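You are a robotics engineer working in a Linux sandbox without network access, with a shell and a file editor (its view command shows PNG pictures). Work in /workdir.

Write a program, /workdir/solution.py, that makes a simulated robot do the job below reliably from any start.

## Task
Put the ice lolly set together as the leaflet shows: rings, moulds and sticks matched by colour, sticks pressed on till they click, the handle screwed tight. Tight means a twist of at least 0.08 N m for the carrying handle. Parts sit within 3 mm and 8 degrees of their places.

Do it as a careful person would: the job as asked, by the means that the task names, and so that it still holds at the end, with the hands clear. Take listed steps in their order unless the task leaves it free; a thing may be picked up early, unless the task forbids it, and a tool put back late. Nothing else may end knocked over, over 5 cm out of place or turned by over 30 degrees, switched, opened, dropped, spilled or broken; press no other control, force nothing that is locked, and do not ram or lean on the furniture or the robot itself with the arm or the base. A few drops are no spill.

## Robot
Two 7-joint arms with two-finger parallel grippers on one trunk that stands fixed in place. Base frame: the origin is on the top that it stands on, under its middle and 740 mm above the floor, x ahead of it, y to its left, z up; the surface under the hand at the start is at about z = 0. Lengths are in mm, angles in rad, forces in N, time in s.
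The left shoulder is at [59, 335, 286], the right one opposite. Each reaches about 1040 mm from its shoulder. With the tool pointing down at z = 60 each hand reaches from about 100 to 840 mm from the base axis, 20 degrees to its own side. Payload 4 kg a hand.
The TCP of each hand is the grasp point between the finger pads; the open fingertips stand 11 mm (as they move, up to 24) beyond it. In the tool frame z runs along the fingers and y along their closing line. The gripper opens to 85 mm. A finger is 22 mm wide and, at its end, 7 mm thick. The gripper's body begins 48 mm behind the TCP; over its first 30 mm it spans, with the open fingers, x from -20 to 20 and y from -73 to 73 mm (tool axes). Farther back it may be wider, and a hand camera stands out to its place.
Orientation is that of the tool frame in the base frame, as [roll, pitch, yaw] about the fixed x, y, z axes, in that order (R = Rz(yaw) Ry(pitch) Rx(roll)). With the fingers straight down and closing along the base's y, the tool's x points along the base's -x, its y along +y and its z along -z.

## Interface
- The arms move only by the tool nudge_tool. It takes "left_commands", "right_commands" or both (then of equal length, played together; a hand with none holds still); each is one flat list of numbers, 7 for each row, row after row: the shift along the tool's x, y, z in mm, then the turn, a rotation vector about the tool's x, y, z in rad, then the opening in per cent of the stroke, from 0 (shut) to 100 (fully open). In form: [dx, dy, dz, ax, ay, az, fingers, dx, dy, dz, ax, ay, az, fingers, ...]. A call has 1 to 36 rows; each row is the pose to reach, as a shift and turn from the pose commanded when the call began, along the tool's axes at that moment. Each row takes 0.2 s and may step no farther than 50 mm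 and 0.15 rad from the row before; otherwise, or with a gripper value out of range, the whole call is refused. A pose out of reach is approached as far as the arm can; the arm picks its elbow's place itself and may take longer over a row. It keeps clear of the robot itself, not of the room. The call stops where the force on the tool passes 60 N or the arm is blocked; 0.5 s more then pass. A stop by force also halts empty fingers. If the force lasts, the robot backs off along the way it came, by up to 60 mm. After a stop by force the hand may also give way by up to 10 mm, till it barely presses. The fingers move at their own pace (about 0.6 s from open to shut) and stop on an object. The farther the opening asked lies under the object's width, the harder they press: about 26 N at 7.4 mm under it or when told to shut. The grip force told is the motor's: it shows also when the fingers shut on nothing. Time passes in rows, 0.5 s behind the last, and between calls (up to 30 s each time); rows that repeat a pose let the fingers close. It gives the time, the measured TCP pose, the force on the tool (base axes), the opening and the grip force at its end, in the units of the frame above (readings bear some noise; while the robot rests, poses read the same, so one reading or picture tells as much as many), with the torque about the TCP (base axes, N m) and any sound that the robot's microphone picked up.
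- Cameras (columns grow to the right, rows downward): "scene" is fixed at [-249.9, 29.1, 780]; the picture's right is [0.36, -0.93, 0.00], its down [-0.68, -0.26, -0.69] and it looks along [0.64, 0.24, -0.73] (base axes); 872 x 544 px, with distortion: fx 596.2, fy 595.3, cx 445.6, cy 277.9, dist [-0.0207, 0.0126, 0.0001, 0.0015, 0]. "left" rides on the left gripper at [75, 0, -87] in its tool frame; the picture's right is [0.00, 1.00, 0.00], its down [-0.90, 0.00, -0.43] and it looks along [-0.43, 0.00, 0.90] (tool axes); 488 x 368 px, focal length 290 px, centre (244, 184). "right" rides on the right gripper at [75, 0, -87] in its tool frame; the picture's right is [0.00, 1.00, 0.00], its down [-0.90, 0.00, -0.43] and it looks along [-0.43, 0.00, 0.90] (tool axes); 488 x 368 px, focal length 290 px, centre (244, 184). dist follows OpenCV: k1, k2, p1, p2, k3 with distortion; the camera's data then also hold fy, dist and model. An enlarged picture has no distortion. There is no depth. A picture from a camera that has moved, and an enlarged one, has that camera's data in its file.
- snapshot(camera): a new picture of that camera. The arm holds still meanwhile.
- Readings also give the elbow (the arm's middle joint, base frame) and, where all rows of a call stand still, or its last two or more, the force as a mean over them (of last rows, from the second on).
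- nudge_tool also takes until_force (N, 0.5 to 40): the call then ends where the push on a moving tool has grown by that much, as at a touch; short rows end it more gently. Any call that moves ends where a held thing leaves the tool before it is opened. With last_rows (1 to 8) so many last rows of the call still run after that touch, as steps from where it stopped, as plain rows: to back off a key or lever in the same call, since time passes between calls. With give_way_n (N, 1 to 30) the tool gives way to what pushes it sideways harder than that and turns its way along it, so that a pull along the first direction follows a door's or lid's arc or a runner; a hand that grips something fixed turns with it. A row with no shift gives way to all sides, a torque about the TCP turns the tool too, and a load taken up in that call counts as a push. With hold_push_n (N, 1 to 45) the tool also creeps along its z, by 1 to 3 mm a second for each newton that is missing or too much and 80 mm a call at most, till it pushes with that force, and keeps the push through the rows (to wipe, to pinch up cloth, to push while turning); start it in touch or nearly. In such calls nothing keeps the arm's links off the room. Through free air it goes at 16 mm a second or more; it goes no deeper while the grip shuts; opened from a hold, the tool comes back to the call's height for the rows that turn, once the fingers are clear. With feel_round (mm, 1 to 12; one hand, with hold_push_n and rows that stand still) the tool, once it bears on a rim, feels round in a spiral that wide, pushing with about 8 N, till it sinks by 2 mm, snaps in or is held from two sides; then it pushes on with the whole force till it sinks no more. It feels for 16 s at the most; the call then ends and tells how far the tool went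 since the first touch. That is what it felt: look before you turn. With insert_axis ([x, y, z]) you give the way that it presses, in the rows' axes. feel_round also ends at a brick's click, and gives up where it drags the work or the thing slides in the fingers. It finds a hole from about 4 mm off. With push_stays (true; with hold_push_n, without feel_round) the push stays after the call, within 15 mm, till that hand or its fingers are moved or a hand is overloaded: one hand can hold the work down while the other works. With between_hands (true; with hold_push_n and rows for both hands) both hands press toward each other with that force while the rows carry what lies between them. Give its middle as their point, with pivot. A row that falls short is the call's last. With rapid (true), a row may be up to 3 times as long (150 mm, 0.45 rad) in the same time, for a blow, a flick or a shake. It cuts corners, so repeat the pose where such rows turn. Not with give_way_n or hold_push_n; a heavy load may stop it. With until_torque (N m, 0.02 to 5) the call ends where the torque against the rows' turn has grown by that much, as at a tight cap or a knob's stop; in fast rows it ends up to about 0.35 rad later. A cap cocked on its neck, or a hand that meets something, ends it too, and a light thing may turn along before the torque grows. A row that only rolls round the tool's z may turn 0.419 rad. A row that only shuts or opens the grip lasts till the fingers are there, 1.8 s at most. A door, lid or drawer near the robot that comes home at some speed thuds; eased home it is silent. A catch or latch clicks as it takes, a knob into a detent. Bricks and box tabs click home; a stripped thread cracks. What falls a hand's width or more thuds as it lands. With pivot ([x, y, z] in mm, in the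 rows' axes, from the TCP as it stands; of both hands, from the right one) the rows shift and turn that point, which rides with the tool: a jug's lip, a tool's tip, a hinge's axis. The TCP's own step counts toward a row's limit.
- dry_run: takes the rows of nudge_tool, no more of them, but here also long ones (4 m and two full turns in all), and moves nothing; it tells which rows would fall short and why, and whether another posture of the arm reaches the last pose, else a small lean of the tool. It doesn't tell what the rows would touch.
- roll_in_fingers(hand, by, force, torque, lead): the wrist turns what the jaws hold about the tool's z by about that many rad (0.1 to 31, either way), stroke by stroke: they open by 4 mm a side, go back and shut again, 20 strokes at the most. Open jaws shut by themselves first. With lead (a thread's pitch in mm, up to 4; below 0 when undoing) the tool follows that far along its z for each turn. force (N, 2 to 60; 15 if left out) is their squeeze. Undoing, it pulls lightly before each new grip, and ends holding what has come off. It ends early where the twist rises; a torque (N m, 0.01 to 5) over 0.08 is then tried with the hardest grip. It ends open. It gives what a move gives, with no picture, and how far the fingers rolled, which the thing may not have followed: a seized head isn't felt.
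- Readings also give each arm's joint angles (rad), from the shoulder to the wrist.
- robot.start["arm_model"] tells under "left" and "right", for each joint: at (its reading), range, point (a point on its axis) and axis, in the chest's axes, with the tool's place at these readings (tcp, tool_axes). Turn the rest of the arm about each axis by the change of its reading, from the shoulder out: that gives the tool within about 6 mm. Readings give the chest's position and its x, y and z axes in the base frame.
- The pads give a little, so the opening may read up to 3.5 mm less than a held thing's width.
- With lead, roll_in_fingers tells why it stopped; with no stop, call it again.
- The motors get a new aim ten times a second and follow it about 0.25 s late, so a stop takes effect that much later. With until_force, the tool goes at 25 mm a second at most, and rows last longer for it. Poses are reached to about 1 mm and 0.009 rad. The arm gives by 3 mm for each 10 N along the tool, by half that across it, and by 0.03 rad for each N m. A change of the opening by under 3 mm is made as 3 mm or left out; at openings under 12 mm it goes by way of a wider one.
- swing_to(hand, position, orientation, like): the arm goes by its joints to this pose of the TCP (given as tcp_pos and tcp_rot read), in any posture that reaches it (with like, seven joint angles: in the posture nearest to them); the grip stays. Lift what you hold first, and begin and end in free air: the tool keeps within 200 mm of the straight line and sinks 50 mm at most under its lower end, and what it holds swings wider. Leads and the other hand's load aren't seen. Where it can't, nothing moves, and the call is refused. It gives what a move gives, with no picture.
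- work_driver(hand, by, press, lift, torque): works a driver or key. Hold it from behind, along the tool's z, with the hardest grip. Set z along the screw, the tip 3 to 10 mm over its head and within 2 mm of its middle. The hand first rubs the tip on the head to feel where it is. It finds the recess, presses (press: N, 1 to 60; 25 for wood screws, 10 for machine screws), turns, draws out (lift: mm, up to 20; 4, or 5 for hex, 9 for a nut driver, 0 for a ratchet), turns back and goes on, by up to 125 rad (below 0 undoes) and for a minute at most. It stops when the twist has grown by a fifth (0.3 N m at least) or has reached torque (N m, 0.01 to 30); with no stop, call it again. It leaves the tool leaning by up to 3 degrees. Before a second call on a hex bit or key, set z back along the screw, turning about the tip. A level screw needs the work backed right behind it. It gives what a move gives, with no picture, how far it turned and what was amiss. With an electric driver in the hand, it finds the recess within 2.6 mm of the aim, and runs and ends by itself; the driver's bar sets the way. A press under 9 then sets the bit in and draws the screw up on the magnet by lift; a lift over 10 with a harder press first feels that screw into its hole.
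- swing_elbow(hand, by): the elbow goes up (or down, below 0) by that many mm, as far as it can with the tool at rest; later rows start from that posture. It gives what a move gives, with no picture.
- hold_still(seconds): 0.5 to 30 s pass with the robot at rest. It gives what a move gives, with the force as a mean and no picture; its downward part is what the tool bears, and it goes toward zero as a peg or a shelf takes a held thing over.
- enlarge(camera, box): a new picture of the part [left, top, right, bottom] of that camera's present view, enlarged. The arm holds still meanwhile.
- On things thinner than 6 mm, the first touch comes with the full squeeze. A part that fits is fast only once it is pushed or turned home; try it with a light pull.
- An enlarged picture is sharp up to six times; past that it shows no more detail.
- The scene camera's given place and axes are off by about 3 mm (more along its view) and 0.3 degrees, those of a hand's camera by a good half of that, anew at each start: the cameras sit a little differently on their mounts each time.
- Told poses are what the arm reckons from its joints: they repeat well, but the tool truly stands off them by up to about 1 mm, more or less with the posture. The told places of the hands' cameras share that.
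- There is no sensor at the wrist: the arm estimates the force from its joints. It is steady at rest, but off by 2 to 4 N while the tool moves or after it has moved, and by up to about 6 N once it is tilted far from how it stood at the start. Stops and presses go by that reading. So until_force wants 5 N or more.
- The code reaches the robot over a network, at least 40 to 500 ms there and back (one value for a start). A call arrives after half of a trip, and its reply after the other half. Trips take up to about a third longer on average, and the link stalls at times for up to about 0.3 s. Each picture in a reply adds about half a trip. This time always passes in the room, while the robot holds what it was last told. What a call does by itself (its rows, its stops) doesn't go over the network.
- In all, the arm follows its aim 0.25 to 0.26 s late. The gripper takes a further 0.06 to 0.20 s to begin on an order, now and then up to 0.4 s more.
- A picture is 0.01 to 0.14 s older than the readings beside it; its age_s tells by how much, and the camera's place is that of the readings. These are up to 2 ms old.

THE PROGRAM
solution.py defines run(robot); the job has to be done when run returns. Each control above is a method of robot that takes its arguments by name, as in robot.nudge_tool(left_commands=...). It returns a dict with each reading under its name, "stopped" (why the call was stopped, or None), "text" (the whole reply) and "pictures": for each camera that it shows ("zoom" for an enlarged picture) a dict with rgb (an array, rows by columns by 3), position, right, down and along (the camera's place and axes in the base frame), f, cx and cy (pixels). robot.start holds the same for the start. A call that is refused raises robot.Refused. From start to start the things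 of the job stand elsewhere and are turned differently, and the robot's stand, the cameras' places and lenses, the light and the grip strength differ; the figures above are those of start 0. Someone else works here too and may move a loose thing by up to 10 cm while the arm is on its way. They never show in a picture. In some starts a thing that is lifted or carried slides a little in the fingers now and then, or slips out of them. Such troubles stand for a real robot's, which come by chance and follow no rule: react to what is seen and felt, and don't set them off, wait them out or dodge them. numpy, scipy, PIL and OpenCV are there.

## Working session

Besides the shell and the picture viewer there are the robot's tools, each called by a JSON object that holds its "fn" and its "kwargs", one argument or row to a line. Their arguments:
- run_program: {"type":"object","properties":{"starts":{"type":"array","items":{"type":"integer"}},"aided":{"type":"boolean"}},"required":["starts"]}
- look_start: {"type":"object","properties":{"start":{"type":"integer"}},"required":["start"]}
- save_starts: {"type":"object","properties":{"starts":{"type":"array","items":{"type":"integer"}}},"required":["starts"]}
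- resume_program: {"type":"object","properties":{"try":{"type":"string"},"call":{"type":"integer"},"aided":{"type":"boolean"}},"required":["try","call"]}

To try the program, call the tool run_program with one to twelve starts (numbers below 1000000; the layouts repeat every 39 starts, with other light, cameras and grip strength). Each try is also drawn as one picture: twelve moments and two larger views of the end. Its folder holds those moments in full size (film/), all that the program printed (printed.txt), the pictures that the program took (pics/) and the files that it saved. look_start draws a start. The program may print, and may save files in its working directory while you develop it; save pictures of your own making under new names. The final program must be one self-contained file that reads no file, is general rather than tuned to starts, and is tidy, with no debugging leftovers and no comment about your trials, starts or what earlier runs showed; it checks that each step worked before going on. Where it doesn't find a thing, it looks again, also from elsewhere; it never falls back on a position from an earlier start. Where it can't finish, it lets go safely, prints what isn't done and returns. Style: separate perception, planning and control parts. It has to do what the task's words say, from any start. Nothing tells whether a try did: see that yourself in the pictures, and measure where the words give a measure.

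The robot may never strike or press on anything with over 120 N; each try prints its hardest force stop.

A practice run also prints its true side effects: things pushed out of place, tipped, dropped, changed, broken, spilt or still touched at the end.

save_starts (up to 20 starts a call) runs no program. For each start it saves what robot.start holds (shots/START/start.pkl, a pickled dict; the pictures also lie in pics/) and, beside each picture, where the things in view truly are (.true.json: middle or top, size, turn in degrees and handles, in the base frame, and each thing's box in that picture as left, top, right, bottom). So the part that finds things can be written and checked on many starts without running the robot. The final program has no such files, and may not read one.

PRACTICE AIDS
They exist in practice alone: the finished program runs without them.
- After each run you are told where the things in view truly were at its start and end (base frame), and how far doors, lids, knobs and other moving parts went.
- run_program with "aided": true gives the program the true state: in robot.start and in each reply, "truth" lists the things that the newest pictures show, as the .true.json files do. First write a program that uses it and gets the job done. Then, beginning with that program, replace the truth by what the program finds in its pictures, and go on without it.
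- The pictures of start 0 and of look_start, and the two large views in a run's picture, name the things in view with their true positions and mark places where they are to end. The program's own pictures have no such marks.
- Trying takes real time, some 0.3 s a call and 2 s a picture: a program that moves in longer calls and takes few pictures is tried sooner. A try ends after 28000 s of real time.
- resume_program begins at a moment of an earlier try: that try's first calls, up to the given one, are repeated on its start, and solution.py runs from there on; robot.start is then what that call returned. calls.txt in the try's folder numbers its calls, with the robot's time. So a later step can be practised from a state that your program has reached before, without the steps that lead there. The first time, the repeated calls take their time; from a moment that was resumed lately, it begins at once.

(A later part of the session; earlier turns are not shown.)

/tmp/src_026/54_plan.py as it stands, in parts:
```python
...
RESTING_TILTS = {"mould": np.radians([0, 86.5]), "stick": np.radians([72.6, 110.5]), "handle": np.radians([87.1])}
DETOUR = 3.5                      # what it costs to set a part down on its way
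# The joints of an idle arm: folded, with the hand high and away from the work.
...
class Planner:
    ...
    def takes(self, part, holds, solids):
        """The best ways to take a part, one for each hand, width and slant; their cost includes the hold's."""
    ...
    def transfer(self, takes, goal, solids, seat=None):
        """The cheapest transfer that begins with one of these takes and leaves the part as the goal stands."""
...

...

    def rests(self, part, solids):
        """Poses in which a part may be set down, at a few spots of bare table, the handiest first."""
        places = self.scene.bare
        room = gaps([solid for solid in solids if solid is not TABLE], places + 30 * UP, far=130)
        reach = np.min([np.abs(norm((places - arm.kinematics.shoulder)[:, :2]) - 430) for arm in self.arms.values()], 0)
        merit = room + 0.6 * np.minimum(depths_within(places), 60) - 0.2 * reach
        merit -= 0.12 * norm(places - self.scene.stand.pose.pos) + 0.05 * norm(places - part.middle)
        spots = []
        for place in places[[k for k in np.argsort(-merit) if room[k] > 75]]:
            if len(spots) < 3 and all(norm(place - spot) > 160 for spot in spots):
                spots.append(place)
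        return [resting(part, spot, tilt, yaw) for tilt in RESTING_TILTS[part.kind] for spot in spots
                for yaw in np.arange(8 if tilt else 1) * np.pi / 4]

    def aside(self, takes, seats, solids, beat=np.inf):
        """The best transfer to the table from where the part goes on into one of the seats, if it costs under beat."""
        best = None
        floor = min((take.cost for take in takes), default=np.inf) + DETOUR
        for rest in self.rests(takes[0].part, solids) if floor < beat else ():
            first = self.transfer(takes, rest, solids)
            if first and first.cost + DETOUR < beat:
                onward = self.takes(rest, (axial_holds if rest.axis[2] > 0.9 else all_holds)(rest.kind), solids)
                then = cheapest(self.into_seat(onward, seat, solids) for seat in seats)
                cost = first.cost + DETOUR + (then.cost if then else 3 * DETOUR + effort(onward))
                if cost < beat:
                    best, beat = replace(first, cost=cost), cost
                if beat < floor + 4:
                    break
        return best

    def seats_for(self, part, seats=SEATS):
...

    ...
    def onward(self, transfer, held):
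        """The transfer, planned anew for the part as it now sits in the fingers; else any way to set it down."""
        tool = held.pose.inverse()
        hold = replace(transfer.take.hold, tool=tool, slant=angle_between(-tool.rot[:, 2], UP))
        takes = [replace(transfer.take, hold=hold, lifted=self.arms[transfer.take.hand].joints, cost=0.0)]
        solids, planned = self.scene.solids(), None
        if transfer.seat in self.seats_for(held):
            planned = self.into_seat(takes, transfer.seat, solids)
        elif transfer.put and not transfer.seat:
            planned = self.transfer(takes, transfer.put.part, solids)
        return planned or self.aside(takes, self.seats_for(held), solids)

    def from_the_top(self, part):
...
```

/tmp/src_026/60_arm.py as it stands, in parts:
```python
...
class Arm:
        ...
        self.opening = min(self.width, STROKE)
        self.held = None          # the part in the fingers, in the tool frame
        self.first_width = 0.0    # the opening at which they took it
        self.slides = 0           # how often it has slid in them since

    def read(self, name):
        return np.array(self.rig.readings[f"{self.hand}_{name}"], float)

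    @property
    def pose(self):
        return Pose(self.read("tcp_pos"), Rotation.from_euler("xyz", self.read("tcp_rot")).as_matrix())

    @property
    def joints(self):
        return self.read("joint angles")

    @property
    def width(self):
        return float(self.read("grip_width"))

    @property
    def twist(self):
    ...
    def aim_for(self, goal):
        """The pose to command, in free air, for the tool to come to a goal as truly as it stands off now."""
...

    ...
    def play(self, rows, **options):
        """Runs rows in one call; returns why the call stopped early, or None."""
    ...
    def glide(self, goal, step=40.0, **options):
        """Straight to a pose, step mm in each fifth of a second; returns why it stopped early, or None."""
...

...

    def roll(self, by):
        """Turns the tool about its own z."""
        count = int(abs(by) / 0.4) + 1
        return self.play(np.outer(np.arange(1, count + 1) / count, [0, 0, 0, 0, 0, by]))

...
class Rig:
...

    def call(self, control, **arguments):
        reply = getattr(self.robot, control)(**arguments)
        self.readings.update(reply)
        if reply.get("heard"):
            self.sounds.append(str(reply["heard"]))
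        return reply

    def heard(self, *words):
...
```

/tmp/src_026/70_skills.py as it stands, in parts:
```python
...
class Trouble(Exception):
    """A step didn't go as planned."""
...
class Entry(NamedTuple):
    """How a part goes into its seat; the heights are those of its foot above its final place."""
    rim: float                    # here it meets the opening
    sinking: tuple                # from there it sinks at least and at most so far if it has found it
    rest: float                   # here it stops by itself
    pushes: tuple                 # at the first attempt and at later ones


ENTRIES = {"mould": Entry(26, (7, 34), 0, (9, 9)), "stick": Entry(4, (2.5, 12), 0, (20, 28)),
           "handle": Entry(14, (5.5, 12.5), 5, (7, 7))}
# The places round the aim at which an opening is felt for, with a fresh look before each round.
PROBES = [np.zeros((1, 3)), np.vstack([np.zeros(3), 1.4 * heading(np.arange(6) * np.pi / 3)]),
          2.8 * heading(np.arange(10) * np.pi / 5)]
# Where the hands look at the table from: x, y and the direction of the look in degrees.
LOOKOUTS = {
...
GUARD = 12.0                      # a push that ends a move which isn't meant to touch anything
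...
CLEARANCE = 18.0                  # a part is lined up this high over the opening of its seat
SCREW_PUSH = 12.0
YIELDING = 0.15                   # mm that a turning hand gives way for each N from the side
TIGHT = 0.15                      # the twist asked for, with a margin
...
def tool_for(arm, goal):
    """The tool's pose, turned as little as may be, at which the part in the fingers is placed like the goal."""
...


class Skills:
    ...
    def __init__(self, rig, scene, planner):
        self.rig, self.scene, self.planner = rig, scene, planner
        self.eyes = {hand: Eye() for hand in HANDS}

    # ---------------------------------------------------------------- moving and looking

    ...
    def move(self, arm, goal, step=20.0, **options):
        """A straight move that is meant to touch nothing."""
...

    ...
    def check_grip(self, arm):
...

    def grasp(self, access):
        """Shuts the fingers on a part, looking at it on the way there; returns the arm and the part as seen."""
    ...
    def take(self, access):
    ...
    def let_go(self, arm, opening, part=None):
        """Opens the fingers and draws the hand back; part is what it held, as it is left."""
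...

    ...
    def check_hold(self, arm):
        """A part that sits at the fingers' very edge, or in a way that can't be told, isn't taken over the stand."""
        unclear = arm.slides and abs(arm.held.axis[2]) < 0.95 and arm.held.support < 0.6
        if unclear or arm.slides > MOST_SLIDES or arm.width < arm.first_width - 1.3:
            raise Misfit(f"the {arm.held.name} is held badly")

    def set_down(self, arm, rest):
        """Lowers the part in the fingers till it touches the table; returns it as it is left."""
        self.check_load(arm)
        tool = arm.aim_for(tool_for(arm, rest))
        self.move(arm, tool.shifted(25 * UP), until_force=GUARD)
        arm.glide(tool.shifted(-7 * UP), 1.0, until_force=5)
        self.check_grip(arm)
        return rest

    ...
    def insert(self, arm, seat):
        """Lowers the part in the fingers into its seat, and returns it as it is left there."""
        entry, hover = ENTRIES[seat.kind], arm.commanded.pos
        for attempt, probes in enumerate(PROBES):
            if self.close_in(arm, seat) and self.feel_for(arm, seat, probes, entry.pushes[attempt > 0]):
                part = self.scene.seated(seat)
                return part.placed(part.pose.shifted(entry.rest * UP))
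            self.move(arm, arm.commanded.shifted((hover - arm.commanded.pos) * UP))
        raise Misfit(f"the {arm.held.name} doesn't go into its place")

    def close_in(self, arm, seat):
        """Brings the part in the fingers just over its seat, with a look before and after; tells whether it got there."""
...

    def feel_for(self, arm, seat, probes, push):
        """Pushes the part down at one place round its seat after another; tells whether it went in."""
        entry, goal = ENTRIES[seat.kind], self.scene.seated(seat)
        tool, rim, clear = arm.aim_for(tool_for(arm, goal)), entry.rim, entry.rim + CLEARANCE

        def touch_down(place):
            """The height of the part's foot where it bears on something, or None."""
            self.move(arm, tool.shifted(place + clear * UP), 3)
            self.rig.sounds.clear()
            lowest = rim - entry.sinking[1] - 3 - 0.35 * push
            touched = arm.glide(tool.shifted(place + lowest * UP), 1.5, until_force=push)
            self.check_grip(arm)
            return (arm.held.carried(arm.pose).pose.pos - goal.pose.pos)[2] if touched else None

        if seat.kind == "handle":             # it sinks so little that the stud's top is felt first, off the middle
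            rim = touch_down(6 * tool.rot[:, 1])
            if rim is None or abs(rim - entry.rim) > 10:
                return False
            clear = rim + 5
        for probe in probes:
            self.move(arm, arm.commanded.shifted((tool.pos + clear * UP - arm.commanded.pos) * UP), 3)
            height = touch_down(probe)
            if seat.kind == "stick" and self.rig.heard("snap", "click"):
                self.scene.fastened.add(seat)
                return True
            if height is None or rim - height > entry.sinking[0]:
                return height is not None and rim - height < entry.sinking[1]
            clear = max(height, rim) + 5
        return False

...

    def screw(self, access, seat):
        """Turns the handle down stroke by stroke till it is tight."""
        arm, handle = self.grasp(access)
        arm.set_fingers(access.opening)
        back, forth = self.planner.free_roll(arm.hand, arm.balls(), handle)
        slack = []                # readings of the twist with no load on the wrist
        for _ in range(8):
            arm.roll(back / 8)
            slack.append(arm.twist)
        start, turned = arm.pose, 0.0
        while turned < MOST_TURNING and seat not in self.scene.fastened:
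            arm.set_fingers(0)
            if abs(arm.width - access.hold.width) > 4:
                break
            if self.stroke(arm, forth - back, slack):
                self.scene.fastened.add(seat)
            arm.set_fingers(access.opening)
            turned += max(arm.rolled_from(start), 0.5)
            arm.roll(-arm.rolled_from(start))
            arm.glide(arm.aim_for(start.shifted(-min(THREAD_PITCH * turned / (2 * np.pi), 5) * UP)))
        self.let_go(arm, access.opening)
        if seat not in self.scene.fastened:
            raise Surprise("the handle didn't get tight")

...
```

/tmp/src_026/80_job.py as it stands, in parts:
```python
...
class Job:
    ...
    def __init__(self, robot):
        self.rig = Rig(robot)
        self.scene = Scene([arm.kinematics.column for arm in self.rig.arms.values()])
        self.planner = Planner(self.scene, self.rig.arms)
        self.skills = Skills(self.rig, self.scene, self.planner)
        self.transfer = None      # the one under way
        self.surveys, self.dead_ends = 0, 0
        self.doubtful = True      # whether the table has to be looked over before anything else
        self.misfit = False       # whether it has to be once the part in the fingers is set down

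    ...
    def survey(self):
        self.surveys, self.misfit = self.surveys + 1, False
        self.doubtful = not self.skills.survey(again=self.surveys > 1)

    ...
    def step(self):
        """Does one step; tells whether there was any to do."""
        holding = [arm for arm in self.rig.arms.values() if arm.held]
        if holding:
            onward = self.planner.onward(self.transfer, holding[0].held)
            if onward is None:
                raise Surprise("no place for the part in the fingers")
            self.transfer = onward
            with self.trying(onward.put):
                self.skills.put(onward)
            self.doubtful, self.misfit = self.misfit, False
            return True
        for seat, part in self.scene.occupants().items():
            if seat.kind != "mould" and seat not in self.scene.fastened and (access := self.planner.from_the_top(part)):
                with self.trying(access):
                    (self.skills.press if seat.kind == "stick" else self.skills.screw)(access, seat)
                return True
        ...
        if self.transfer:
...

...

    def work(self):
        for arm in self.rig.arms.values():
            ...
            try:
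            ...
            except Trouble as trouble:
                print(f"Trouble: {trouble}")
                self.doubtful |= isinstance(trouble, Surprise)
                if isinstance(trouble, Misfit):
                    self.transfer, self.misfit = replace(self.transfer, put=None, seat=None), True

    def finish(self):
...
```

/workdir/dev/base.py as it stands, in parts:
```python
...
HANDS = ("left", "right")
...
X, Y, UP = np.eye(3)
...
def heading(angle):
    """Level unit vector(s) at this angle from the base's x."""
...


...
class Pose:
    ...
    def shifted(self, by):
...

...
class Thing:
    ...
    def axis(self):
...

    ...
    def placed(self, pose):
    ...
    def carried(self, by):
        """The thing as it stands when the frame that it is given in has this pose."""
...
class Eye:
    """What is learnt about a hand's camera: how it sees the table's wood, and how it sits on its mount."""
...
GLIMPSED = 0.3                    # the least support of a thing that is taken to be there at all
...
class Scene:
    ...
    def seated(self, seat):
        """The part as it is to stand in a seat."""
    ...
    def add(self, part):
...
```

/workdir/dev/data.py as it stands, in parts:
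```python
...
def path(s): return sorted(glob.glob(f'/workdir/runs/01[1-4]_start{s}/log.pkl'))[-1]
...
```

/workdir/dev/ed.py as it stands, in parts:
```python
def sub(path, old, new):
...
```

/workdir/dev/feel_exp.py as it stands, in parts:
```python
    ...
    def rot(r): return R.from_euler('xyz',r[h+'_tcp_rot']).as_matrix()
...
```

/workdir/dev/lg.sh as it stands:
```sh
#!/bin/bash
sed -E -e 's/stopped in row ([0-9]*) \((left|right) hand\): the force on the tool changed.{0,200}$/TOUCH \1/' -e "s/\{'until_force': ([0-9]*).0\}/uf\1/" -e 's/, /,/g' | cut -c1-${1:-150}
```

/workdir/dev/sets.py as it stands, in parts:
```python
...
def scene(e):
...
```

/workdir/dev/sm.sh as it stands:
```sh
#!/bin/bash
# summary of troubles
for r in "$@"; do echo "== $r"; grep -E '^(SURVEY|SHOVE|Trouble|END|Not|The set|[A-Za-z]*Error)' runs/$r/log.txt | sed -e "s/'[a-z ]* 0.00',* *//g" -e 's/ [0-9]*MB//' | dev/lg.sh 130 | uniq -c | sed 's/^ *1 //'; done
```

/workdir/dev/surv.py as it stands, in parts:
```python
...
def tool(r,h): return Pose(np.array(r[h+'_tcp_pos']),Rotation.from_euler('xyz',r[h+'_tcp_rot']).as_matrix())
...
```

```bash
cd /workdir && export OMP_NUM_THREADS=1 OPENBLAS_NUM_THREADS=1; R=$(ls runs | grep -E '^02[1-6]'); for k in mould stick; do echo == $k; python3 dev/probes.py $k $R; done; (python3 dev/dump.py 026_start75 > /tmp/d1.txt 2>&1 &) ; (python3 dev/dump.py 026_start48 > /tmp/d2.txt 2>&1 &)
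```

```text
== mould
1_start5 left slant0 w36 OK  2 last probe x-0.1 y0.3 ended x-0.2 y0.2 errs ['1.9,-0.1', '1.2,-0.4']
2_start55 left slant-45 w36 OK  15 last probe x-3.1 y-0.3 ended x-1.6 y0.1 errs ['1.4,0.1', '0.6,0.9']
3_start45 left slant0 w36 OK  5 last probe x0.3 y-1.7 ended x0.0 y-1.3 errs ['2.2,0.2', '1.7,0.2']
3_start45 left slant0 w36 BAD 18 last probe x0.5 y3.9 ended x0.2 y3.9 errs ['1.9,-1.1', '1.5,-0.7']
3_start48 left slant0 w36 OK  2 last probe x-0.5 y0.9 ended x-0.0 y1.5 errs ['-1.3,0.4', '-0.7,0.7']
3_start48 left slant-30 w36 OK  2 last probe x0.5 y0.3 ended x1.2 y1.0 errs ['-2.0,1.0', '-1.0,0.6']
3_start52 left slant-30 w36 OK  3 last probe x-1.0 y0.8 ended x-0.8 y0.5 errs ['-0.4,-0.2', '1.2,-0.0']
6_start115 left slant0 w36 OK  2 last probe x-0.0 y0.8 ended x-0.1 y0.6 errs ['-1.4,0.1', '-1.8,0.3']
6_start75 left slant0 w36 BAD 18 last probe x-2.4 y1.9 ended x-2.1 y1.2 errs ['1.7,0.7', '1.5,1.1']
6_start86 left slant0 w36 OK  2 last probe x-0.1 y1.1 ended x-0.1 y1.2 errs ['1.6,-0.2', '1.1,0.1']
== stick
1_start11 right slant0 w15 OK  2 last probe x138.3 y21.7 ended x139.7 y22.6 errs ['0.1,-0.2', '0.5,-0.1']
1_start11 right slant0 w15 OK  2 last probe x60.1 y192.6 ended x60.3 y193.9 errs ['0.5,-0.1', '1.1,-0.6']
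1_start11 left slant0 w15 OK  2 last probe x251.4 y3.8 ended x252.3 y4.7 errs ['-0.8,-1.3', '-0.2,-1.8']
1_start11 right slant0 w15 OK  2 last probe x119.5 y81.8 ended x120.6 y82.6 errs ['1.6,-0.8', '0.9,-0.5']
1_start11 right slant-15 w15 OK  2 last probe x200.0 y-57.6 ended x201.1 y-58.5 errs ['-0.6,-1.1', '0.4,0.2']
1_start11 left slant-30 w15 OK  2 last probe x-20.2 y-187.4 ended x-20.9 y-195.0 errs ['1.0,-0.6', '1.0,-0.7']
1_start30 left slant0 w15 OK  2 last probe x203.6 y-40.5 ended x204.3 y-39.1 errs ['-1.5,0.8', '0.4,-0.3']
1_start30 left slant0 w15 OK  2 last probe x106.4 y242.3 ended x105.9 y243.3 errs ['0.4,0.1', '1.0,0.2']
1_start30 right slant-15 w15 OK  2 last probe x129.2 y-123.1 ended x129.0 y-124.5 errs ['-0.3,-0.5', '0.1,-0.2']
1_start30 left slant-30 w15 OK  2 last probe x-39.6 y-197.8 ended x-39.7 y-193.6 errs ['-2.3,0.8', '-0.6,-1.2']
1_start30 left slant-30 w15 OK  2 last probe x-65.5 y-212.4 ended x-65.4 y-211.5 errs ['-2.3,-1.2', '-0.5,-1.1']
1_start30 left slant-15 w15 OK  2 last probe x-218.9 y-178.3 ended x-218.6 y-170.5 errs ['-1.6,1.1', '-0.4,0.9']
1_start5 right slant0 w15 OK  2 last probe x-107.3 y180.0 ended x-108.2 y180.9 errs ['0.2,-1.3', '1.3,1.2']
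1_start5 right slant0 w15 OK  2 last probe x-166.4 y-40.0 ended x-168.4 y-39.6 errs ['0.2,2.2', '-0.1,-0.3']
1_start5 right slant0 w15 OK  2 last probe x161.2 y104.5 ended x162.6 y105.0 errs ['0.2,0.4', '0.9,-1.0']
1_start5 right slant0 w15 OK  2 last probe x195.8 y74.7 ended x196.4 y73.8 errs ['1.2,-0.8', '0.7,2.0']
1_start5 right slant-30 w15 OK  2 last probe x-44.2 y-183.0 ended x-45.3 y-184.2 errs ['0.1,-2.4', '1.4,0.6']
1_start5 left slant-30 w15 OK  2 last probe x-69.6 y-292.5 ended x-70.0 y-287.3 errs ['-0.2,-0.1', '0.7,0.5']
1_start9 left slant0 w15 OK  2 last probe x289.0 y2.4 ended x289.7 y3.5 errs ['-0.5,-0.6', '0.5,-0.9']
1_start9 right slant0 w15 OK  2 last probe x180.5 y46.3 ended x181.6 y46.3 errs ['0.7,-1.1', '1.2,-0.7']
1_start9 left slant-15 w15 OK  2 last probe x204.0 y275.1 ended x204.8 y276.3 errs ['-1.4,0.8', '-0.3,-0.5']
1_start9 right slant0 w15 OK  2 last probe x109.0 y104.8 ended x109.0 y105.9 errs ['0.7,-0.1', '-0.3,-0.2']
1_start9 left slant-15 w15 OK  2 last probe x190.5 y171.0 ended x190.7 y170.9 errs ['-0.7,1.5', '-0.7,0.3']
1_start9 left slant-60 w15 OK  2 last probe x390.9 y165.0 ended x390.4 y155.0 errs ['-0.2,-0.1', '-0.4,-0.5']
2_start39 left slant0 w15 OK  2 last probe x-207.5 y-12.6 ended x-207.9 y-13.6 errs ['1.0,-0.6', '0.3,-0.5']
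2_start39 right slant0 w15 OK  2 last probe x133.2 y43.4 ended x133.4 y44.2 errs ['-0.8,0.2', '-0.0,0.4']
2_start39 left slant0 w15 OK  2 last probe x263.3 y27.4 ended x262.8 y28.0 errs ['0.4,0.5', '0.0,0.1']
2_start39 left slant-30 w15 OK  2 last probe x81.4 y-140.3 ended x81.1 y-148.5 errs ['0.6,-0.6', '-0.1,-0.5']
2_start39 left slant75 w15 OK  2 last probe x49.1 y115.1 ended x49.2 y115.0 errs ['-1.0,-0.1', '0.5,0.7']
2_start39 left slant-30 w15 OK  2 last probe x-187.5 y-230.3 ended x-187.9 y-227.4 errs ['0.1,0.4', '0.6,0.7']
2_start43 left slant0 w15 OK  2 last probe x201.8 y-44.8 ended x201.7 y-43.8 errs ['-0.4,0.4', '0.4,-0.7']
2_start43 right slant0 w15 OK  2 last probe x171.7 y2.6 ended x173.3 y1.0 errs ['0.0,-0.9', '0.0,0.0']
2_start43 left slant0 w15 OK  2 last probe x260.3 y19.4 ended x260.1 y19.6 errs ['0.0,-0.1', '0.0,-0.1']
2_start43 left slant0 w15 OK  2 last probe x77.5 y-226.9 ended x78.1 y-227.2 errs ['-0.2,0.2', '-0.6,0.2']
2_start43 right slant0 w15 OK  2 last probe x105.5 y95.3 ended x107.2 y96.7 errs ['-0.0,-0.4', '0.7,0.2']
2_start43 left slant-30 w15 OK  2 last probe x15.9 y-153.4 ended x15.4 y-145.9 errs ['-1.1,0.3', '0.2,-0.2']
2_start45 left slant0 w15 OK  2 last probe x159.8 y57.5 ended x160.2 y59.0 errs ['1.7,-0.1', '1.1,-1.0']
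2_start45 left slant0 w15 OK  2 last probe x293.0 y83.4 ended x292.9 y84.4 errs ['1.0,-1.0', '1.3,-1.8']
2_start45 left slant-15 w15 OK  2 last probe x302.8 y122.2 ended x302.6 y121.6 errs ['0.7,-1.2', '0.1,-1.4']
2_start45 right slant-15 w15 OK  2 last probe x236.5 y-95.2 ended x237.5 y-97.2 errs ['-1.0,-0.8', '0.4,1.7']
2_start45 left slant-30 w15 OK  2 last probe x-7.0 y-164.5 ended x-6.6 y-151.4 errs ['0.1,-0.7', '-0.7,0.6']
2_start45 left slant-30 w15 OK  2 last probe x165.3 y-138.3 ended x166.0 y-146.4 errs ['3.3,-0.7', '0.5,-1.6']
2_start51 left slant0 w15 OK  2 last probe x113.6 y117.1 ended x114.2 y119.9 errs ['-1.0,0.0', '-0.5,-0.3']
2_start51 left slant-60 w15 OK  2 last probe x114.0 y-323.3 ended x114.2 y-320.4 errs ['0.8,-0.4', '0.9,0.1']
2_start51 right slant75 w15 OK  2 last probe x-105.4 y-374.1 ended x-104.8 y-375.4 errs ['-0.2,1.0', '-0.4,0.6']
2_start51 left slant0 w15 OK  2 last probe x207.0 y-72.0 ended x208.1 y-71.8 errs ['-0.4,0.4', '0.3,-0.1']
2_start51 left slant-30 w15 OK  2 last probe x42.7 y-138.1 ended x41.6 y-147.6 errs ['2.6,-0.1', '1.1,0.5']
2_start51 right slant-45 w15 OK  2 last probe x330.2 y70.9 ended x332.0 y68.1 errs ['-0.2,-0.6', '0.3,-1.6']
2_start55 left slant0 w15 OK  2 last probe x173.1 y-217.1 ended x174.2 y-216.7 errs ['0.7,0.6', '0.9,-0.4']
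2_start55 right slant-15 w15 OK  2 last probe x116.2 y-149.0 ended x116.7 y-150.9 errs ['0.8,-0.5', '1.4,1.7']
2_start55 right slant-15 w15 OK  2 last probe x-8.4 y-144.5 ended x-9.5 y-146.6 errs ['1.5,-0.5', '0.1,-0.9']
2_start55 left slant75 w15 OK  2 last probe x107.5 y-255.9 ended x108.1 y-254.7 errs ['0.7,0.4', '-1.7,2.4']
2_start55 left slant-45 w15 OK  2 last probe x-392.6 y-366.6 ended x-392.7 y-364.5 errs ['2.4,0.9', '0.4,-0.1']
2_start55 left slant-75 w15 OK  2 last probe x-54.1 y-193.8 ended x-55.5 y-194.2 errs ['-1.9,-2.7', '7.8,1.4']
2_start61 left slant0 w15 OK  2 last probe x186.4 y-279.9 ended x187.8 y-280.4 errs ['-0.9,2.2', '-2.0,1.1']
2_start61 left slant0 w15 OK  2 last probe x132.9 y-235.3 ended x133.7 y-235.6 errs ['-2.4,1.1', '-0.5,1.3']
2_start61 right slant-30 w15 OK  2 last probe x142.3 y-201.1 ended x141.8 y-203.0 errs ['-0.0,1.0', '0.5,0.9']
2_start61 left slant-15 w15 OK  2 last probe x-79.2 y-201.1 ended x-78.8 y-202.2 errs ['0.7,0.1', '-0.5,0.9']
2_start61 left slant-75 w15 OK  2 last probe x-38.4 y-119.3 ended x-38.6 y-135.9 errs ['-0.9,-0.4', '0.3,0.6']
2_start61 left slant-45 w15 OK  2 last probe x270.1 y28.6 ended x269.2 y31.3 errs ['-1.8,-3.0', '0.3,-0.7']
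2_start74 right slant0 w15 OK  2 last probe x182.4 y3.5 ended x182.4 y2.2 errs ['1.2,0.8', '1.0,1.7']
2_start74 right slant0 w15 OK  2 last probe x233.0 y6.7 ended x234.1 y6.1 errs ['0.1,2.1', '-0.2,2.1']
2_start74 left slant0 w15 OK  2 last probe x265.0 y33.4 ended x265.4 y33.7 errs ['0.1,1.9', '0.9,0.9']
2_start74 left slant75 w15 OK  2 last probe x-7.0 y289.5 ended x-7.9 y291.2 errs ['1.6,-0.4', '0.7,-1.8']
2_start74 left slant-45 w15 OK  2 last probe x293.1 y246.8 ended x293.8 y252.5 errs ['-0.4,-1.0', '0.1,0.3']
2_start74 left slant-75 w15 OK  2 last probe x213.1 y194.3 ended x213.7 y194.7 errs ['2.6,2.1', '1.5,-0.5']
2_start75 left slant0 w15 OK  2 last probe x121.5 y-17.1 ended x121.7 y-16.3 errs ['-0.5,0.2', '-0.2,-0.1']
2_start75 right slant0 w15 OK  2 last probe x32.9 y220.1 ended x33.8 y221.4 errs ['-0.1,-0.1', '0.1,0.2']
2_start75 left slant75 w15 OK  2 last probe x154.7 y239.0 ended x154.8 y240.1 errs ['0.8,0.0', '-0.2,2.3']
2_start75 left slant0 w15 OK  2 last probe x27.5 y-314.3 ended x28.1 y-314.6 errs ['0.0,-0.2', '0.3,0.4']
2_start75 left slant75 w15 OK  2 last probe x106.2 y43.5 ended x105.3 y44.2 errs ['-0.2,0.5', '-0.9,2.1']
2_start75 right slant0 w15 OK  2 last probe x-125.9 y-165.9 ended x-126.8 y-165.8 errs ['3.3,0.7', '1.0,-0.6']
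3_start41 left slant0 w15 OK  2 last probe x-115.6 y176.2 ended x-116.1 y176.9 errs ['-0.2,-0.5', '0.5,-0.3']
3_start41 right slant-15 w15 OK  2 last probe x115.9 y-156.5 ended x115.7 y-160.0 errs ['-0.2,0.5', '1.4,2.5']
3_start41 left slant-30 w15 OK  2 last probe x226.8 y-128.0 ended x226.4 y-141.9 errs ['0.4,-0.2', '-0.1,-0.4']
3_start41 left slant0 w15 OK  2 last probe x-199.3 y-151.9 ended x-199.0 y-153.0 errs ['-0.1,-0.1', '0.4,-0.2']
3_start41 left slant75 w15 OK  2 last probe x-191.5 y-44.0 ended x-193.0 y-44.3 errs ['-1.2,-1.1', '-0.8,-0.7']
3_start41 left slant75 w15 OK  2 last probe x91.0 y98.1 ended x91.3 y98.7 errs ['-0.9,0.7', '0.4,1.1']
3_start45 left slant0 w15 OK  2 last probe x-29.1 y-168.1 ended x-29.0 y-167.8 errs ['1.2,-0.0', '0.3,-0.4']
3_start45 left slant0 w15 OK  2 last probe x5.3 y-305.0 ended x5.9 y-304.8 errs ['0.6,-0.3', '-0.1,-0.1']
3_start45 left slant-15 w15 OK  2 last probe x298.4 y132.3 ended x298.6 y132.6 errs ['0.6,-0.3', '0.7,-1.7']
3_start45 right slant-15 w15 OK  2 last probe x237.7 y-97.1 ended x238.9 y-99.5 errs ['-1.4,-1.4', '-0.4,1.4']
3_start45 left slant-15 w15 OK  2 last probe x-11.6 y-168.3 ended x-11.7 y-151.7 errs ['0.4,-1.1', '-0.6,1.6']
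3_start45 left slant-30 w15 OK  2 last probe x174.4 y208.6 ended x174.1 y198.9 errs ['-0.4,1.3', '0.5,-0.5']
3_start52 right slant0 w15 OK  2 last probe x119.0 y-106.1 ended x119.3 y-106.8 errs ['-0.1,-0.1', '-0.1,-0.1']
3_start52 left slant0 w15 OK  2 last probe x216.4 y-51.7 ended x216.8 y-51.5 errs ['-0.6,-0.3', '0.0,-0.4']
3_start52 left slant0 w15 OK  2 last probe x229.6 y153.1 ended x229.7 y154.0 errs ['0.3,-0.5', '0.6,0.0']
3_start52 left slant-30 w15 OK  2 last probe x107.7 y271.4 ended x107.3 y273.8 errs ['-0.2,-0.3', '0.4,0.1']
3_start52 left slant-30 w15 OK  2 last probe x-5.9 y-113.6 ended x-5.4 y-124.3 errs ['1.3,-0.9', '0.0,-0.9']
3_start52 left slant-15 w15 OK  2 last probe x125.9 y-188.6 ended x125.7 y-176.1 errs ['0.8,1.5', '1.3,0.5']
3_start58 left slant0 w15 OK  2 last probe x-122.8 y38.5 ended x-123.0 y38.7 errs ['0.0,0.2', '-0.6,-1.0']
3_start58 left slant0 w15 OK  2 last probe x-159.2 y-135.9 ended x-159.1 y-136.4 errs ['0.2,-0.7', '-0.0,-0.4']
3_start58 left slant0 w15 OK  2 last probe x-87.8 y-262.2 ended x-87.1 y-262.9 errs ['0.4,-0.3', '0.4,-0.4']
3_start58 left slant-15 w15 OK  2 last probe x148.0 y-270.7 ended x148.6 y-271.3 errs ['0.9,-0.1', '1.0,-0.5']
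3_start58 left slant-30 w15 OK  2 last probe x254.0 y101.6 ended x254.2 y103.8 errs ['0.8,-0.9', '-0.7,-0.6']
3_start58 left slant75 w15 BAD 2 last probe x-82.1 y-272.2 ended x-82.4 y-272.1 errs ['-0.6,-0.2', '9.6,-5.0']
3_start61 left slant0 w15 OK  2 last probe x330.8 y-59.8 ended x330.9 y-59.3 errs ['-1.1,1.1', '0.0,-0.0']
3_start61 left slant0 w15 OK  2 last probe x134.8 y235.4 ended x134.3 y235.9 errs ['0.1,-0.6', '0.1,0.9']
3_start61 right slant-30 w15 OK  2 last probe x144.1 y-202.0 ended x143.8 y-205.7 errs ['-0.6,-0.3', '-1.0,0.4']
3_start61 left slant-15 w15 OK  2 last probe x-78.0 y-201.2 ended x-77.3 y-202.0 errs ['-0.9,0.6', '-1.5,0.5']
3_start61 left slant-75 w15 OK  2 last probe x-39.3 y-100.4 ended x-39.6 y-120.1 errs ['-1.1,-1.7', '-0.2,-1.4']
3_start61 left slant-45 w15 OK  2 last probe x252.0 y30.6 ended x251.9 y36.0 errs ['1.9,-0.7', '0.2,0.5']
3_start67 right slant0 w15 OK  2 last probe x177.8 y127.2 ended x178.0 y127.1 errs ['-1.5,0.6', '1.0,-0.3']
3_start67 left slant0 w15 OK  2 last probe x256.6 y-11.2 ended x256.6 y-10.3 errs ['-0.7,-1.6', '-1.4,-0.1']
3_start67 left slant-45 w15 OK  2 last probe x109.0 y-352.6 ended x108.7 y-348.8 errs ['1.7,1.6', '1.8,-1.4']
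3_start67 left slant0 w15 OK  2 last probe x-32.2 y-189.2 ended x-31.0 y-189.5 errs ['-1.1,1.8', '-0.5,-0.1']
3_start67 left slant-30 w15 OK  2 last probe x246.4 y-39.8 ended x245.9 y-47.6 errs ['-0.5,0.9', '-0.0,0.1']
3_start67 left slant75 w15 OK  2 last probe x79.9 y190.0 ended x79.3 y191.0 errs ['-3.3,1.8', '0.3,1.3']
3_start75 right slant0 w15 OK  2 last probe x208.0 y51.2 ended x209.9 y50.7 errs ['0.8,0.0', '0.7,1.1']
3_start75 right slant0 w15 OK  2 last probe x210.7 y69.7 ended x215.0 y70.1 errs ['-0.2,1.1', '0.2,-0.3']
3_start75 right slant0 w15 OK  2 last probe x-4.8 y290.8 ended x-2.4 y294.1 errs ['0.2,-0.1', '0.4,1.1']
3_start75 left slant0 w15 OK  2 last probe x237.1 y-45.5 ended x237.8 y-45.3 errs ['1.6,-0.3', '-0.1,0.3']
3_start75 left slant75 w15 OK  2 last probe x113.2 y41.2 ended x112.5 y42.2 errs ['-0.1,0.1', '1.2,0.6']
5_start58 left slant-75 w15 OK  2 last probe x-10.3 y-105.3 ended x-11.3 y-106.8 errs ['-0.2,0.6', '-0.5,0.1']
6_start115 right slant0 w15 OK  2 last probe x184.0 y9.8 ended x184.9 y10.0 errs ['-1.4,0.4', '-0.5,-0.7']
6_start115 right slant0 w15 OK  2 last probe x187.3 y74.3 ended x188.1 y74.9 errs ['0.0,-1.1', '0.0,-0.7']
6_start115 left slant0 w15 OK  2 last probe x258.1 y46.5 ended x258.1 y46.7 errs ['-0.6,-0.6', '-0.3,-0.7']
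6_start115 right slant0 w15 OK  2 last probe x93.6 y116.3 ended x94.3 y116.3 errs ['0.3,0.1', '-0.4,0.8']
6_start115 left slant-75 w15 OK  2 last probe x132.6 y-139.1 ended x131.6 y-139.1 errs ['0.8,0.6', '0.2,0.1']
6_start115 left slant-75 w15 OK  2 last probe x35.6 y-124.5 ended x36.1 y-125.6 errs ['-5.0,-5.0', '-0.2,-1.8']
6_start48 right slant0 w15 OK  2 last probe x162.4 y91.5 ended x164.6 y91.0 errs ['-0.7,0.7', '0.4,-0.2']
6_start48 left slant0 w15 OK  2 last probe x285.9 y2.9 ended x287.2 y3.8 errs ['0.5,-0.2', '-0.8,0.5']
6_start48 right slant-60 w15 OK  2 last probe x310.7 y74.7 ended x312.5 y64.6 errs ['-1.1,-0.8', '1.1,-0.1']
6_start48 right slant0 w15 OK  2 last probe x78.0 y128.6 ended x78.7 y131.2 errs ['1.1,1.2', '-1.0,0.3']
6_start48 left slant-45 w15 OK  2 last probe x-367.7 y-165.5 ended x-367.6 y-170.0 errs ['0.9,0.7', '0.6,-0.8']
6_start48 right slant-30 w15 OK  2 last probe x-273.4 y-330.1 ended x-274.9 y-333.0 errs ['3.5,2.5', '-0.5,1.9']
6_start75 right slant0 w15 OK  2 last probe x89.1 y85.5 ended x90.7 y85.4 errs ['-0.4,0.5', '-0.4,-0.2']
6_start75 right slant0 w15 OK  2 last probe x-122.1 y184.9 ended x-122.1 y186.8 errs ['0.1,-0.5', '0.6,0.0']
6_start75 right slant0 w15 BAD 19 last probe x-158.3 y253.6 ended x-158.6 y253.0 errs ['0.8,-0.1', '1.0,1.6']
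6_start75 left slant-30 w15 BAD 4 last probe x-265.0 y445.9 ended x-264.6 y441.7 errs ['0.1,-0.1', '-2.7,51.0']
6_start75 left slant-30 w15 OK  2 last probe x-86.7 y-385.8 ended x-86.5 y-386.8 errs ['1.7,0.4', '0.9,0.7']
6_start75 left slant0 w15 OK  2 last probe x284.2 y-152.9 ended x284.8 y-152.7 errs ['-0.7,-0.4', '0.0,0.6']
6_start75 left slant-75 w15 OK  2 last probe x-106.6 y-40.4 ended x-106.9 y-41.1 errs ['-0.0,-0.5', '1.3,-2.9']
6_start75 left slant-30 w15 OK  2 last probe x94.3 y-242.2 ended x94.6 y-252.9 errs ['0.7,-2.1', '0.2,-1.1']
6_start79 left slant0 w15 OK  2 last probe x187.2 y-122.9 ended x187.5 y-119.4 errs ['3.7,-2.2', '0.3,-0.5']
6_start79 left slant0 w15 OK  2 last probe x194.7 y29.8 ended x195.5 y30.2 errs ['0.5,-0.4', '-0.0,-0.9']
6_start79 right slant-15 w15 OK  2 last probe x155.6 y-84.9 ended x155.6 y-86.6 errs ['-0.6,-0.6', '0.2,-1.7']
6_start79 left slant-15 w15 OK  2 last probe x-73.1 y-208.0 ended x-73.6 y-208.3 errs ['-1.1,-1.1', '1.1,-0.9']
6_start79 left slant-30 w15 OK  2 last probe x-122.0 y-171.5 ended x-122.7 y-165.2 errs ['1.7,0.7', '1.1,2.0']
6_start79 left slant-75 w15 OK  2 last probe x72.5 y-153.3 ended x73.4 y-154.2 errs ['3.0,-0.3', '0.3,-0.5']
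6_start81 right slant0 w15 OK  2 last probe x-139.4 y-100.4 ended x-139.7 y-100.9 errs ['-0.2,-0.4', '0.6,-0.8']
6_start81 right slant0 w15 OK  2 last probe x-41.1 y-215.5 ended x-41.1 y-216.3 errs ['0.9,-0.2', '1.4,-1.0']
6_start81 right slant0 w15 OK  2 last probe x-79.4 y-309.7 ended x-78.9 y-309.1 errs ['1.0,-0.4', '0.2,1.0']
6_start81 right slant0 w15 OK  2 last probe x63.2 y-160.8 ended x64.0 y-160.5 errs ['-0.2,0.7', '0.4,-0.5']
6_start81 right slant0 w15 OK  2 last probe x193.2 y-102.2 ended x193.7 y-102.8 errs ['0.4,-0.0', '0.0,0.5']
6_start81 right slant-30 w15 OK  2 last probe x226.5 y-350.2 ended x226.9 y-349.0 errs ['0.9,-0.8', '0.9,-0.4']
6_start85 right slant0 w15 OK  2 last probe x145.0 y55.1 ended x146.1 y55.8 errs ['-1.2,-1.7', '0.6,0.6']
6_start85 left slant0 w15 OK  2 last probe x-51.0 y-276.7 ended x-49.6 y-277.2 errs ['-0.7,-0.4', '0.1,0.0']
6_start85 right slant-60 w15 OK  2 last probe x-80.5 y248.1 ended x-78.8 y244.3 errs ['-0.3,0.1', '0.4,-0.4']
6_start85 left slant0 w15 OK  2 last probe x-79.0 y-149.4 ended x-79.1 y-150.1 errs ['0.1,0.2', '0.3,-0.0']
6_start85 left slant-15 w15 OK  2 last probe x-40.9 y-308.8 ended x-40.8 y-309.0 errs ['0.4,-0.0', '0.3,-0.1']
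6_start85 left slant-30 w15 OK  2 last probe x201.7 y-18.6 ended x201.6 y-24.3 errs ['0.5,-0.4', '0.0,-0.6']
6_start86 right slant0 w15 OK  2 last probe x209.8 y2.4 ended x209.7 y2.9 errs ['-1.2,1.5', '0.4,0.0']
6_start86 left slant-60 w15 OK  2 last probe x89.9 y8.5 ended x89.3 y24.2 errs ['0.1,0.2', '0.4,0.7']
6_start86 left slant-30 w15 OK  2 last probe x74.5 y-176.5 ended x74.3 y-188.4 errs ['1.8,-0.9', '0.2,-0.6']
6_start86 left slant-75 w15 OK  2 last probe x1.7 y-98.4 ended x2.9 y-98.4 errs ['-0.2,0.2', '1.8,0.1']
6_start86 left slant-30 w15 OK  2 last probe x-73.3 y-228.6 ended x-73.8 y-216.4 errs ['1.0,-0.7', '0.4,0.6']
6_start86 left slant-30 w15 OK  2 last probe x218.3 y218.4 ended x217.9 y218.1 errs ['1.0,0.7', '-0.5,-0.3']
6_start88 left slant0 w15 OK  2 last probe x146.7 y76.2 ended x146.6 y78.1 errs ['-1.6,0.7', '0.5,0.2']
6_start88 left slant0 w15 OK  2 last probe x208.4 y16.4 ended x208.5 y17.0 errs ['0.4,0.5', '0.5,0.4']
6_start88 right slant-15 w15 OK  2 last probe x130.9 y-127.2 ended x129.5 y-128.3 errs ['0.8,-0.3', '0.1,0.3']
6_start88 left slant-15 w15 OK  2 last probe x-71.6 y-208.8 ended x-71.5 y-209.4 errs ['0.6,0.9', '0.8,-0.6']
6_start88 left slant-30 w15 OK  2 last probe x168.5 y-143.2 ended x167.1 y-143.9 errs ['0.8,-1.7', '0.0,0.4']
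6_start88 left slant-30 w15 OK  2 last probe x168.9 y-58.6 ended x170.1 y-62.0 errs ['1.1,-1.6', '-0.2,-0.0']
```

```bash
cd /workdir && dev/sm.sh 026_start48 026_start75 026_start79 026_start115 026_start81 026_start85 026_start86 026_start88
```

```text
== 026_start48
SURVEY 71s (56s) True 13 seated 0 []
Trouble: the handle doesn't go into its place
SURVEY 1133s (34s) True 13 seated 12 []
Trouble: the handle doesn't go into its place
SURVEY 1441s (84s) True 13 seated 12 []
The set is put together.
END 1712s cpu 345s
== 026_start75
SURVEY 74s (54s) True 13 seated 0 []
Trouble: the blue mould has slid in the fingers
Trouble: the blue mould doesn't go into its place
Trouble: the blue mould has slid in the fingers
SURVEY 549s (53s) True 13 seated 5 []
Trouble: the blue stick doesn't go into its place
Trouble: no place for the part in the fingers
SURVEY 975s (33s) True 12 seated 8 []
Trouble: no place for the part in the fingers
Trouble: the blue stick slipped out of the fingers
SURVEY 1118s (65s) True 13 seated 8 []
Trouble: no clear way for the arm
Trouble: the blue stick doesn't go into its place
Trouble: the hand was stopped: TOUCH 4
SURVEY 1405s (55s) True 12 seated 8 []
Trouble: the blue stick isn't where it was put
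SURVEY 1563s (52s) True 13 seated 8 []
Trouble: the handle slipped out of the fingers
SURVEY 2072s (54s) True 13 seated 12 []
Trouble: the handle isn't where it was
SURVEY 2232s (56s) True 13 seated 12 []
The set is put together.
END 2549s cpu 744s
== 026_start79
SURVEY 89s (54s) True 13 seated 0 []
Trouble: the handle isn't where it was
SURVEY 1061s (37s) True 13 seated 12 []
The set is put together.
END 1439s cpu 201s
== 026_start115
SURVEY 79s (56s) True 13 seated 0 []
Trouble: the green stick has slid in the fingers
Trouble: the green stick isn't where it was put
SURVEY 842s (46s) True 13 seated 11 []
The set is put together.
END 1198s cpu 201s
== 026_start81
SURVEY 88s (54s) True 13 seated 0 []
The set is put together.
END 957s cpu 136s
== 026_start85
SURVEY 73s (56s) True 13 seated 0 []
The set is put together.
END 968s cpu 127s
== 026_start86
SURVEY 73s (56s) True 13 seated 0 []
Trouble: the blue stick has slid in the fingers
Trouble: the blue stick lies differently
Trouble: the blue stick slipped out of the fingers
SURVEY 1004s (36s) True 13 seated 11 []
The set is put together.
END 1400s cpu 260s
== 026_start88
SURVEY 72s (55s) True 13 seated 0 []
Trouble: the red stick lies differently
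The set is put together.
END 1105s cpu 163s
```

```bash
cd /workdir && python3 - <<'E'
import sys; sys.path.insert(0,'dev')
from ed import sub
p='src/70_skills.py'
sub(p,'''    pushes: tuple                 # at the first attempt and at later ones


ENTRIES = {"mould": Entry(26, (7, 34), 0, (9, 9)), "stick": Entry(4, (2.5, 12), 0, (20, 28)),
           "handle": Entry(14, (5.5, 12.5), 5, (7, 7))}
# The places round the aim at which an opening is felt for, with a fresh look before each round.
PROBES = [np.zeros((1, 3)), np.vstack([np.zeros(3), 1.4 * heading(np.arange(6) * np.pi / 3)]),
          2.8 * heading(np.arange(10) * np.pi / 5)]
''','''    push: float


# A stick that gets no farther than the rim has its blade in the mould all the same; it is pressed home afterwards.
ENTRIES = {"mould": Entry(26, (7, 34), 0, 9), "stick": Entry(4, (-8, 12), 0, 22), "handle": Entry(14, (5.5, 12.5), 5, 7)}
''')
sub(p,'''        entry, hover = ENTRIES[seat.kind], arm.commanded.pos
        for attempt, probes in enumerate(PROBES):
            if self.close_in(arm, seat) and self.feel_for(arm, seat, probes, entry.pushes[attempt > 0]):
                part = self.scene.seated(seat)
                return part.placed(part.pose.shifted(entry.rest * UP))
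''','''        hover = arm.commanded.pos
        for _ in range(2):
            if self.close_in(arm, seat) and self.feel_for(arm, seat):
                part = self.scene.seated(seat)
                return part.placed(part.pose.shifted(ENTRIES[seat.kind].rest * UP))
''')
s=open(p).read()
a=s.index('    def feel_for(self'); b=s.index('    def screw(self')
s=s[:a]+'''    def feel_for(self, arm, seat):
        """Pushes the part down at its seat, and feels round for the opening if need be; tells whether it went in."""
        entry, goal = ENTRIES[seat.kind], self.scene.seated(seat)
        tool, rim, (least, most) = arm.aim_for(tool_for(arm, goal)), entry.rim, entry.sinking

        def height():
            self.check_grip(arm)
            return (arm.held.carried(arm.pose).pose.pos - goal.pose.pos)[2]

        def touch_down(beside, above):
            """Comes down beside the aim from this far above the rim; tells whether the part bears on something."""
            self.move(arm, arm.commanded.shifted((tool.pos + (rim + above) * UP - arm.commanded.pos) * UP), 3)
            self.move(arm, tool.shifted(beside + (rim + above) * UP), 3)
            return arm.glide(tool.shifted(beside + (rim - most - 3 - 0.35 * entry.push) * UP), 1.5, until_force=entry.push)

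        self.rig.sounds.clear()
        if seat.kind == "handle":             # it sinks so little that the stud's top is felt first, off the middle
            if not touch_down(6 * tool.rot[:, 1], CLEARANCE) or abs(height() - rim) > 10:
                return False
            rim = height()
        touched = touch_down(0 * X, 5 if seat.kind == "handle" else CLEARANCE)
        if touched and -10 < rim - height() < least:
            arm.feel_round(entry.push)
        if seat.kind == "stick" and self.rig.heard("snap", "click"):
            self.scene.fastened.add(seat)
        return seat in self.scene.fastened or (least < rim - height() < most and bool(touched))

    def press(self, access, seat):
        """Takes a stick that stands in its mould from the top, and presses it home.

        One that stays silent at the second try as well has clicked before."""
        arm, _ = self.grasp(access)
        start = arm.commanded
        self.rig.sounds.clear()
        arm.glide(start.shifted(-18 * UP), 1.5, until_force=PRESS)
        if not self.rig.heard("snap", "click"):
            arm.feel_round(PRESS)
        arm.glide(arm.commanded.shifted(min(start.pos[2] - 2 - arm.commanded.pos[2], 8) * UP), 3)
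        self.let_go(arm, access.opening)
        if not self.rig.heard("snap", "click") and seat not in self.pressed:
            self.pressed.add(seat)
            raise Trouble(f"the {access.part.name} didn't click")
        self.scene.fastened.add(seat)

'''+s[b:]
open(p,'w').write(s)
sub(p,'''SCREW_PUSH = 12.0
''','''PRESS, SCREW_PUSH = 32.0, 12.0
''')
sub(p,'''        self.eyes = {hand: Eye() for hand in HANDS}
''','''        self.eyes = {hand: Eye() for hand in HANDS}
        self.pressed = set()      # the seats whose stick has been pressed without a click
''')
sub(p,'''        self.move(arm, tool.shifted(25 * UP), until_force=GUARD)
        arm.glide(tool.shifted(-7 * UP), 1.0, until_force=5)
''','''        if not arm.glide(tool.shifted(25 * UP), until_force=GUARD):
            arm.glide(tool.shifted(-7 * UP), 1.0, until_force=5)
''')
sub(p,'''        unclear = arm.slides and abs(arm.held.axis[2]) < 0.95 and arm.held.support < 0.6
''','''        unclear = arm.held.support < (0.6 if arm.slides and abs(arm.held.axis[2]) < 0.95 else GLIMPSED)
''')
p='src/60_arm.py'
sub(p,'''    def roll(self, by):''','''    def feel_round(self, push):
        """Bears down on what the held part touches, and feels round in a spiral till it sinks in."""
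        self.play(np.zeros((3, 6)), hold_push_n=push, feel_round=7, insert_axis=(-UP @ self.commanded.rot).tolist())

    def roll(self, by):''')
p='src/54_plan.py'
sub(p,'''DETOUR = 3.5 ''','''LEANING_TILTS = np.radians([55, 125, 30, 150])    # for a part that is held so that it can't be brought to rest
DETOUR = 3.5 ''')
sub(p,'''    def rests(self, part, solids):''','''    def rests(self, part, tilts, solids):''')
sub(p,'''for tilt in RESTING_TILTS[part.kind] for spot in spots''','''for tilt in tilts for spot in spots''')
sub(p,'''        best = None
        floor = min((take.cost for take in takes), default=np.inf) + DETOUR
        for rest in self.rests(takes[0].part, solids) if floor < beat else ():''','''        best = None
        floor = min((take.cost for take in takes), default=np.inf) + DETOUR
        for rest in self.rests(takes[0].part, RESTING_TILTS[takes[0].part.kind], solids) if floor < beat else ():''')
sub(p,'''        return planned or self.aside(takes, self.seats_for(held), solids)
''','''        leaning = (self.transfer(takes, rest, solids) for rest in self.rests(takes[0].part, LEANING_TILTS, solids))
        return planned or self.aside(takes, self.seats_for(held), solids) or next(filter(None, leaning), None)
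''')
p='src/80_job.py'
sub(p,'''        self.misfit = False       # whether it has to be once the part in the fingers is set down''','''        self.giving_up = False    # whether it has to be once the part in the fingers is set down''')
sub(p,'''self.surveys, self.misfit = self.surveys + 1, False''','''self.surveys, self.giving_up = self.surveys + 1, False''')
sub(p,'''        holding = [arm for arm in self.rig.arms.values() if arm.held]
        if holding:
            onward = self.planner.onward(self.transfer, holding[0].held)''','''        if self.rig.held:
            onward = self.planner.onward(self.transfer, self.rig.held)''')
sub(p,'''self.doubtful, self.misfit = self.misfit, False''','''self.doubtful, self.giving_up = self.giving_up, False''')
sub(p,'''                print(f"Trouble: {trouble}")
                self.doubtful |= isinstance(trouble, Surprise)
                if isinstance(trouble, Misfit):
                    self.transfer, self.misfit = replace(self.transfer, put=None, seat=None), True
''','''                self.react_to(trouble)
''')
sub(p,'''    def work(self):''','''    def react_to(self, trouble):
        """A part in the fingers is set down before the table is looked over, unless that is what has gone wrong."""
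        print(f"Trouble: {trouble}")
        if isinstance(trouble, (Misfit, Surprise)):
            if self.rig.held and not self.giving_up:
                self.transfer, self.giving_up = replace(self.transfer, put=None, seat=None), True
            else:
                self.doubtful = True

    def work(self):''')
p='src/60_arm.py'
sub(p,'''    def call(self, control, **arguments):''','''    @property
    def held(self):
        """The part that one of the hands holds, or None."""
        return next(filter(None, (arm.held for arm in self.arms.values())), None)

    def call(self, control, **arguments):''')
E
python3 dev/build.py; cat /tmp/d1.txt /tmp/d2.txt; grep -n "doesn't go" -B3 runs/026_start75/log.txt | cut -c1-150 | head -30
```

```text
245-   #229 411s nudge l [306.4, 225.7, 109.5] F [2.7, -0.2, 1.5] Mz 0.1 w 34.8 {'until_force': 9} stopped in row 7 (left hand): the force on the tool
246-   #230 412s nudge l [307.2, 225.3, 191.0] F [3.2, -0.2, -0.2] Mz -0.26 w 34.8
247-   #231 413s nudge l [307.2, 225.7, 190.7] F [2.9, -0.1, -0.2] Mz -0.25 w 34.8
248:Trouble: the blue mould doesn't go into its place
--
463-   #439 856s nudge r [431.0, 207.1, 122.1] F [-0.8, -1.9, 0.7] Mz 0.12 w 16.0 {'until_force': 28} stopped in row 19 (right hand): the force on the
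464-   #440 858s nudge r [428.6, 207.2, 223.4] F [-0.2, -1.3, -1.9] Mz 0.02 w 16.0
465-   #441 859s nudge r [428.8, 207.1, 223.1] F [-0.2, -1.2, -1.5] Mz 0.03 w 16.0
466:Trouble: the blue stick doesn't go into its place
--
602-   #573 1262s nudge l [424.7, 211.5, 109.7] F [0.7, 0.4, 10.9] Mz 0.12 w 16.5 {'until_force': 28}
603-   #574 1264s nudge l [424.6, 211.1, 235.2] F [2.1, -1.6, -1.3] Mz 0.1 w 16.5
604-   #575 1265s nudge l [424.4, 210.9, 235.4] F [1.8, -1.4, -1.3] Mz 0.09 w 16.5
605:Trouble: the blue stick doesn't go into its place
```

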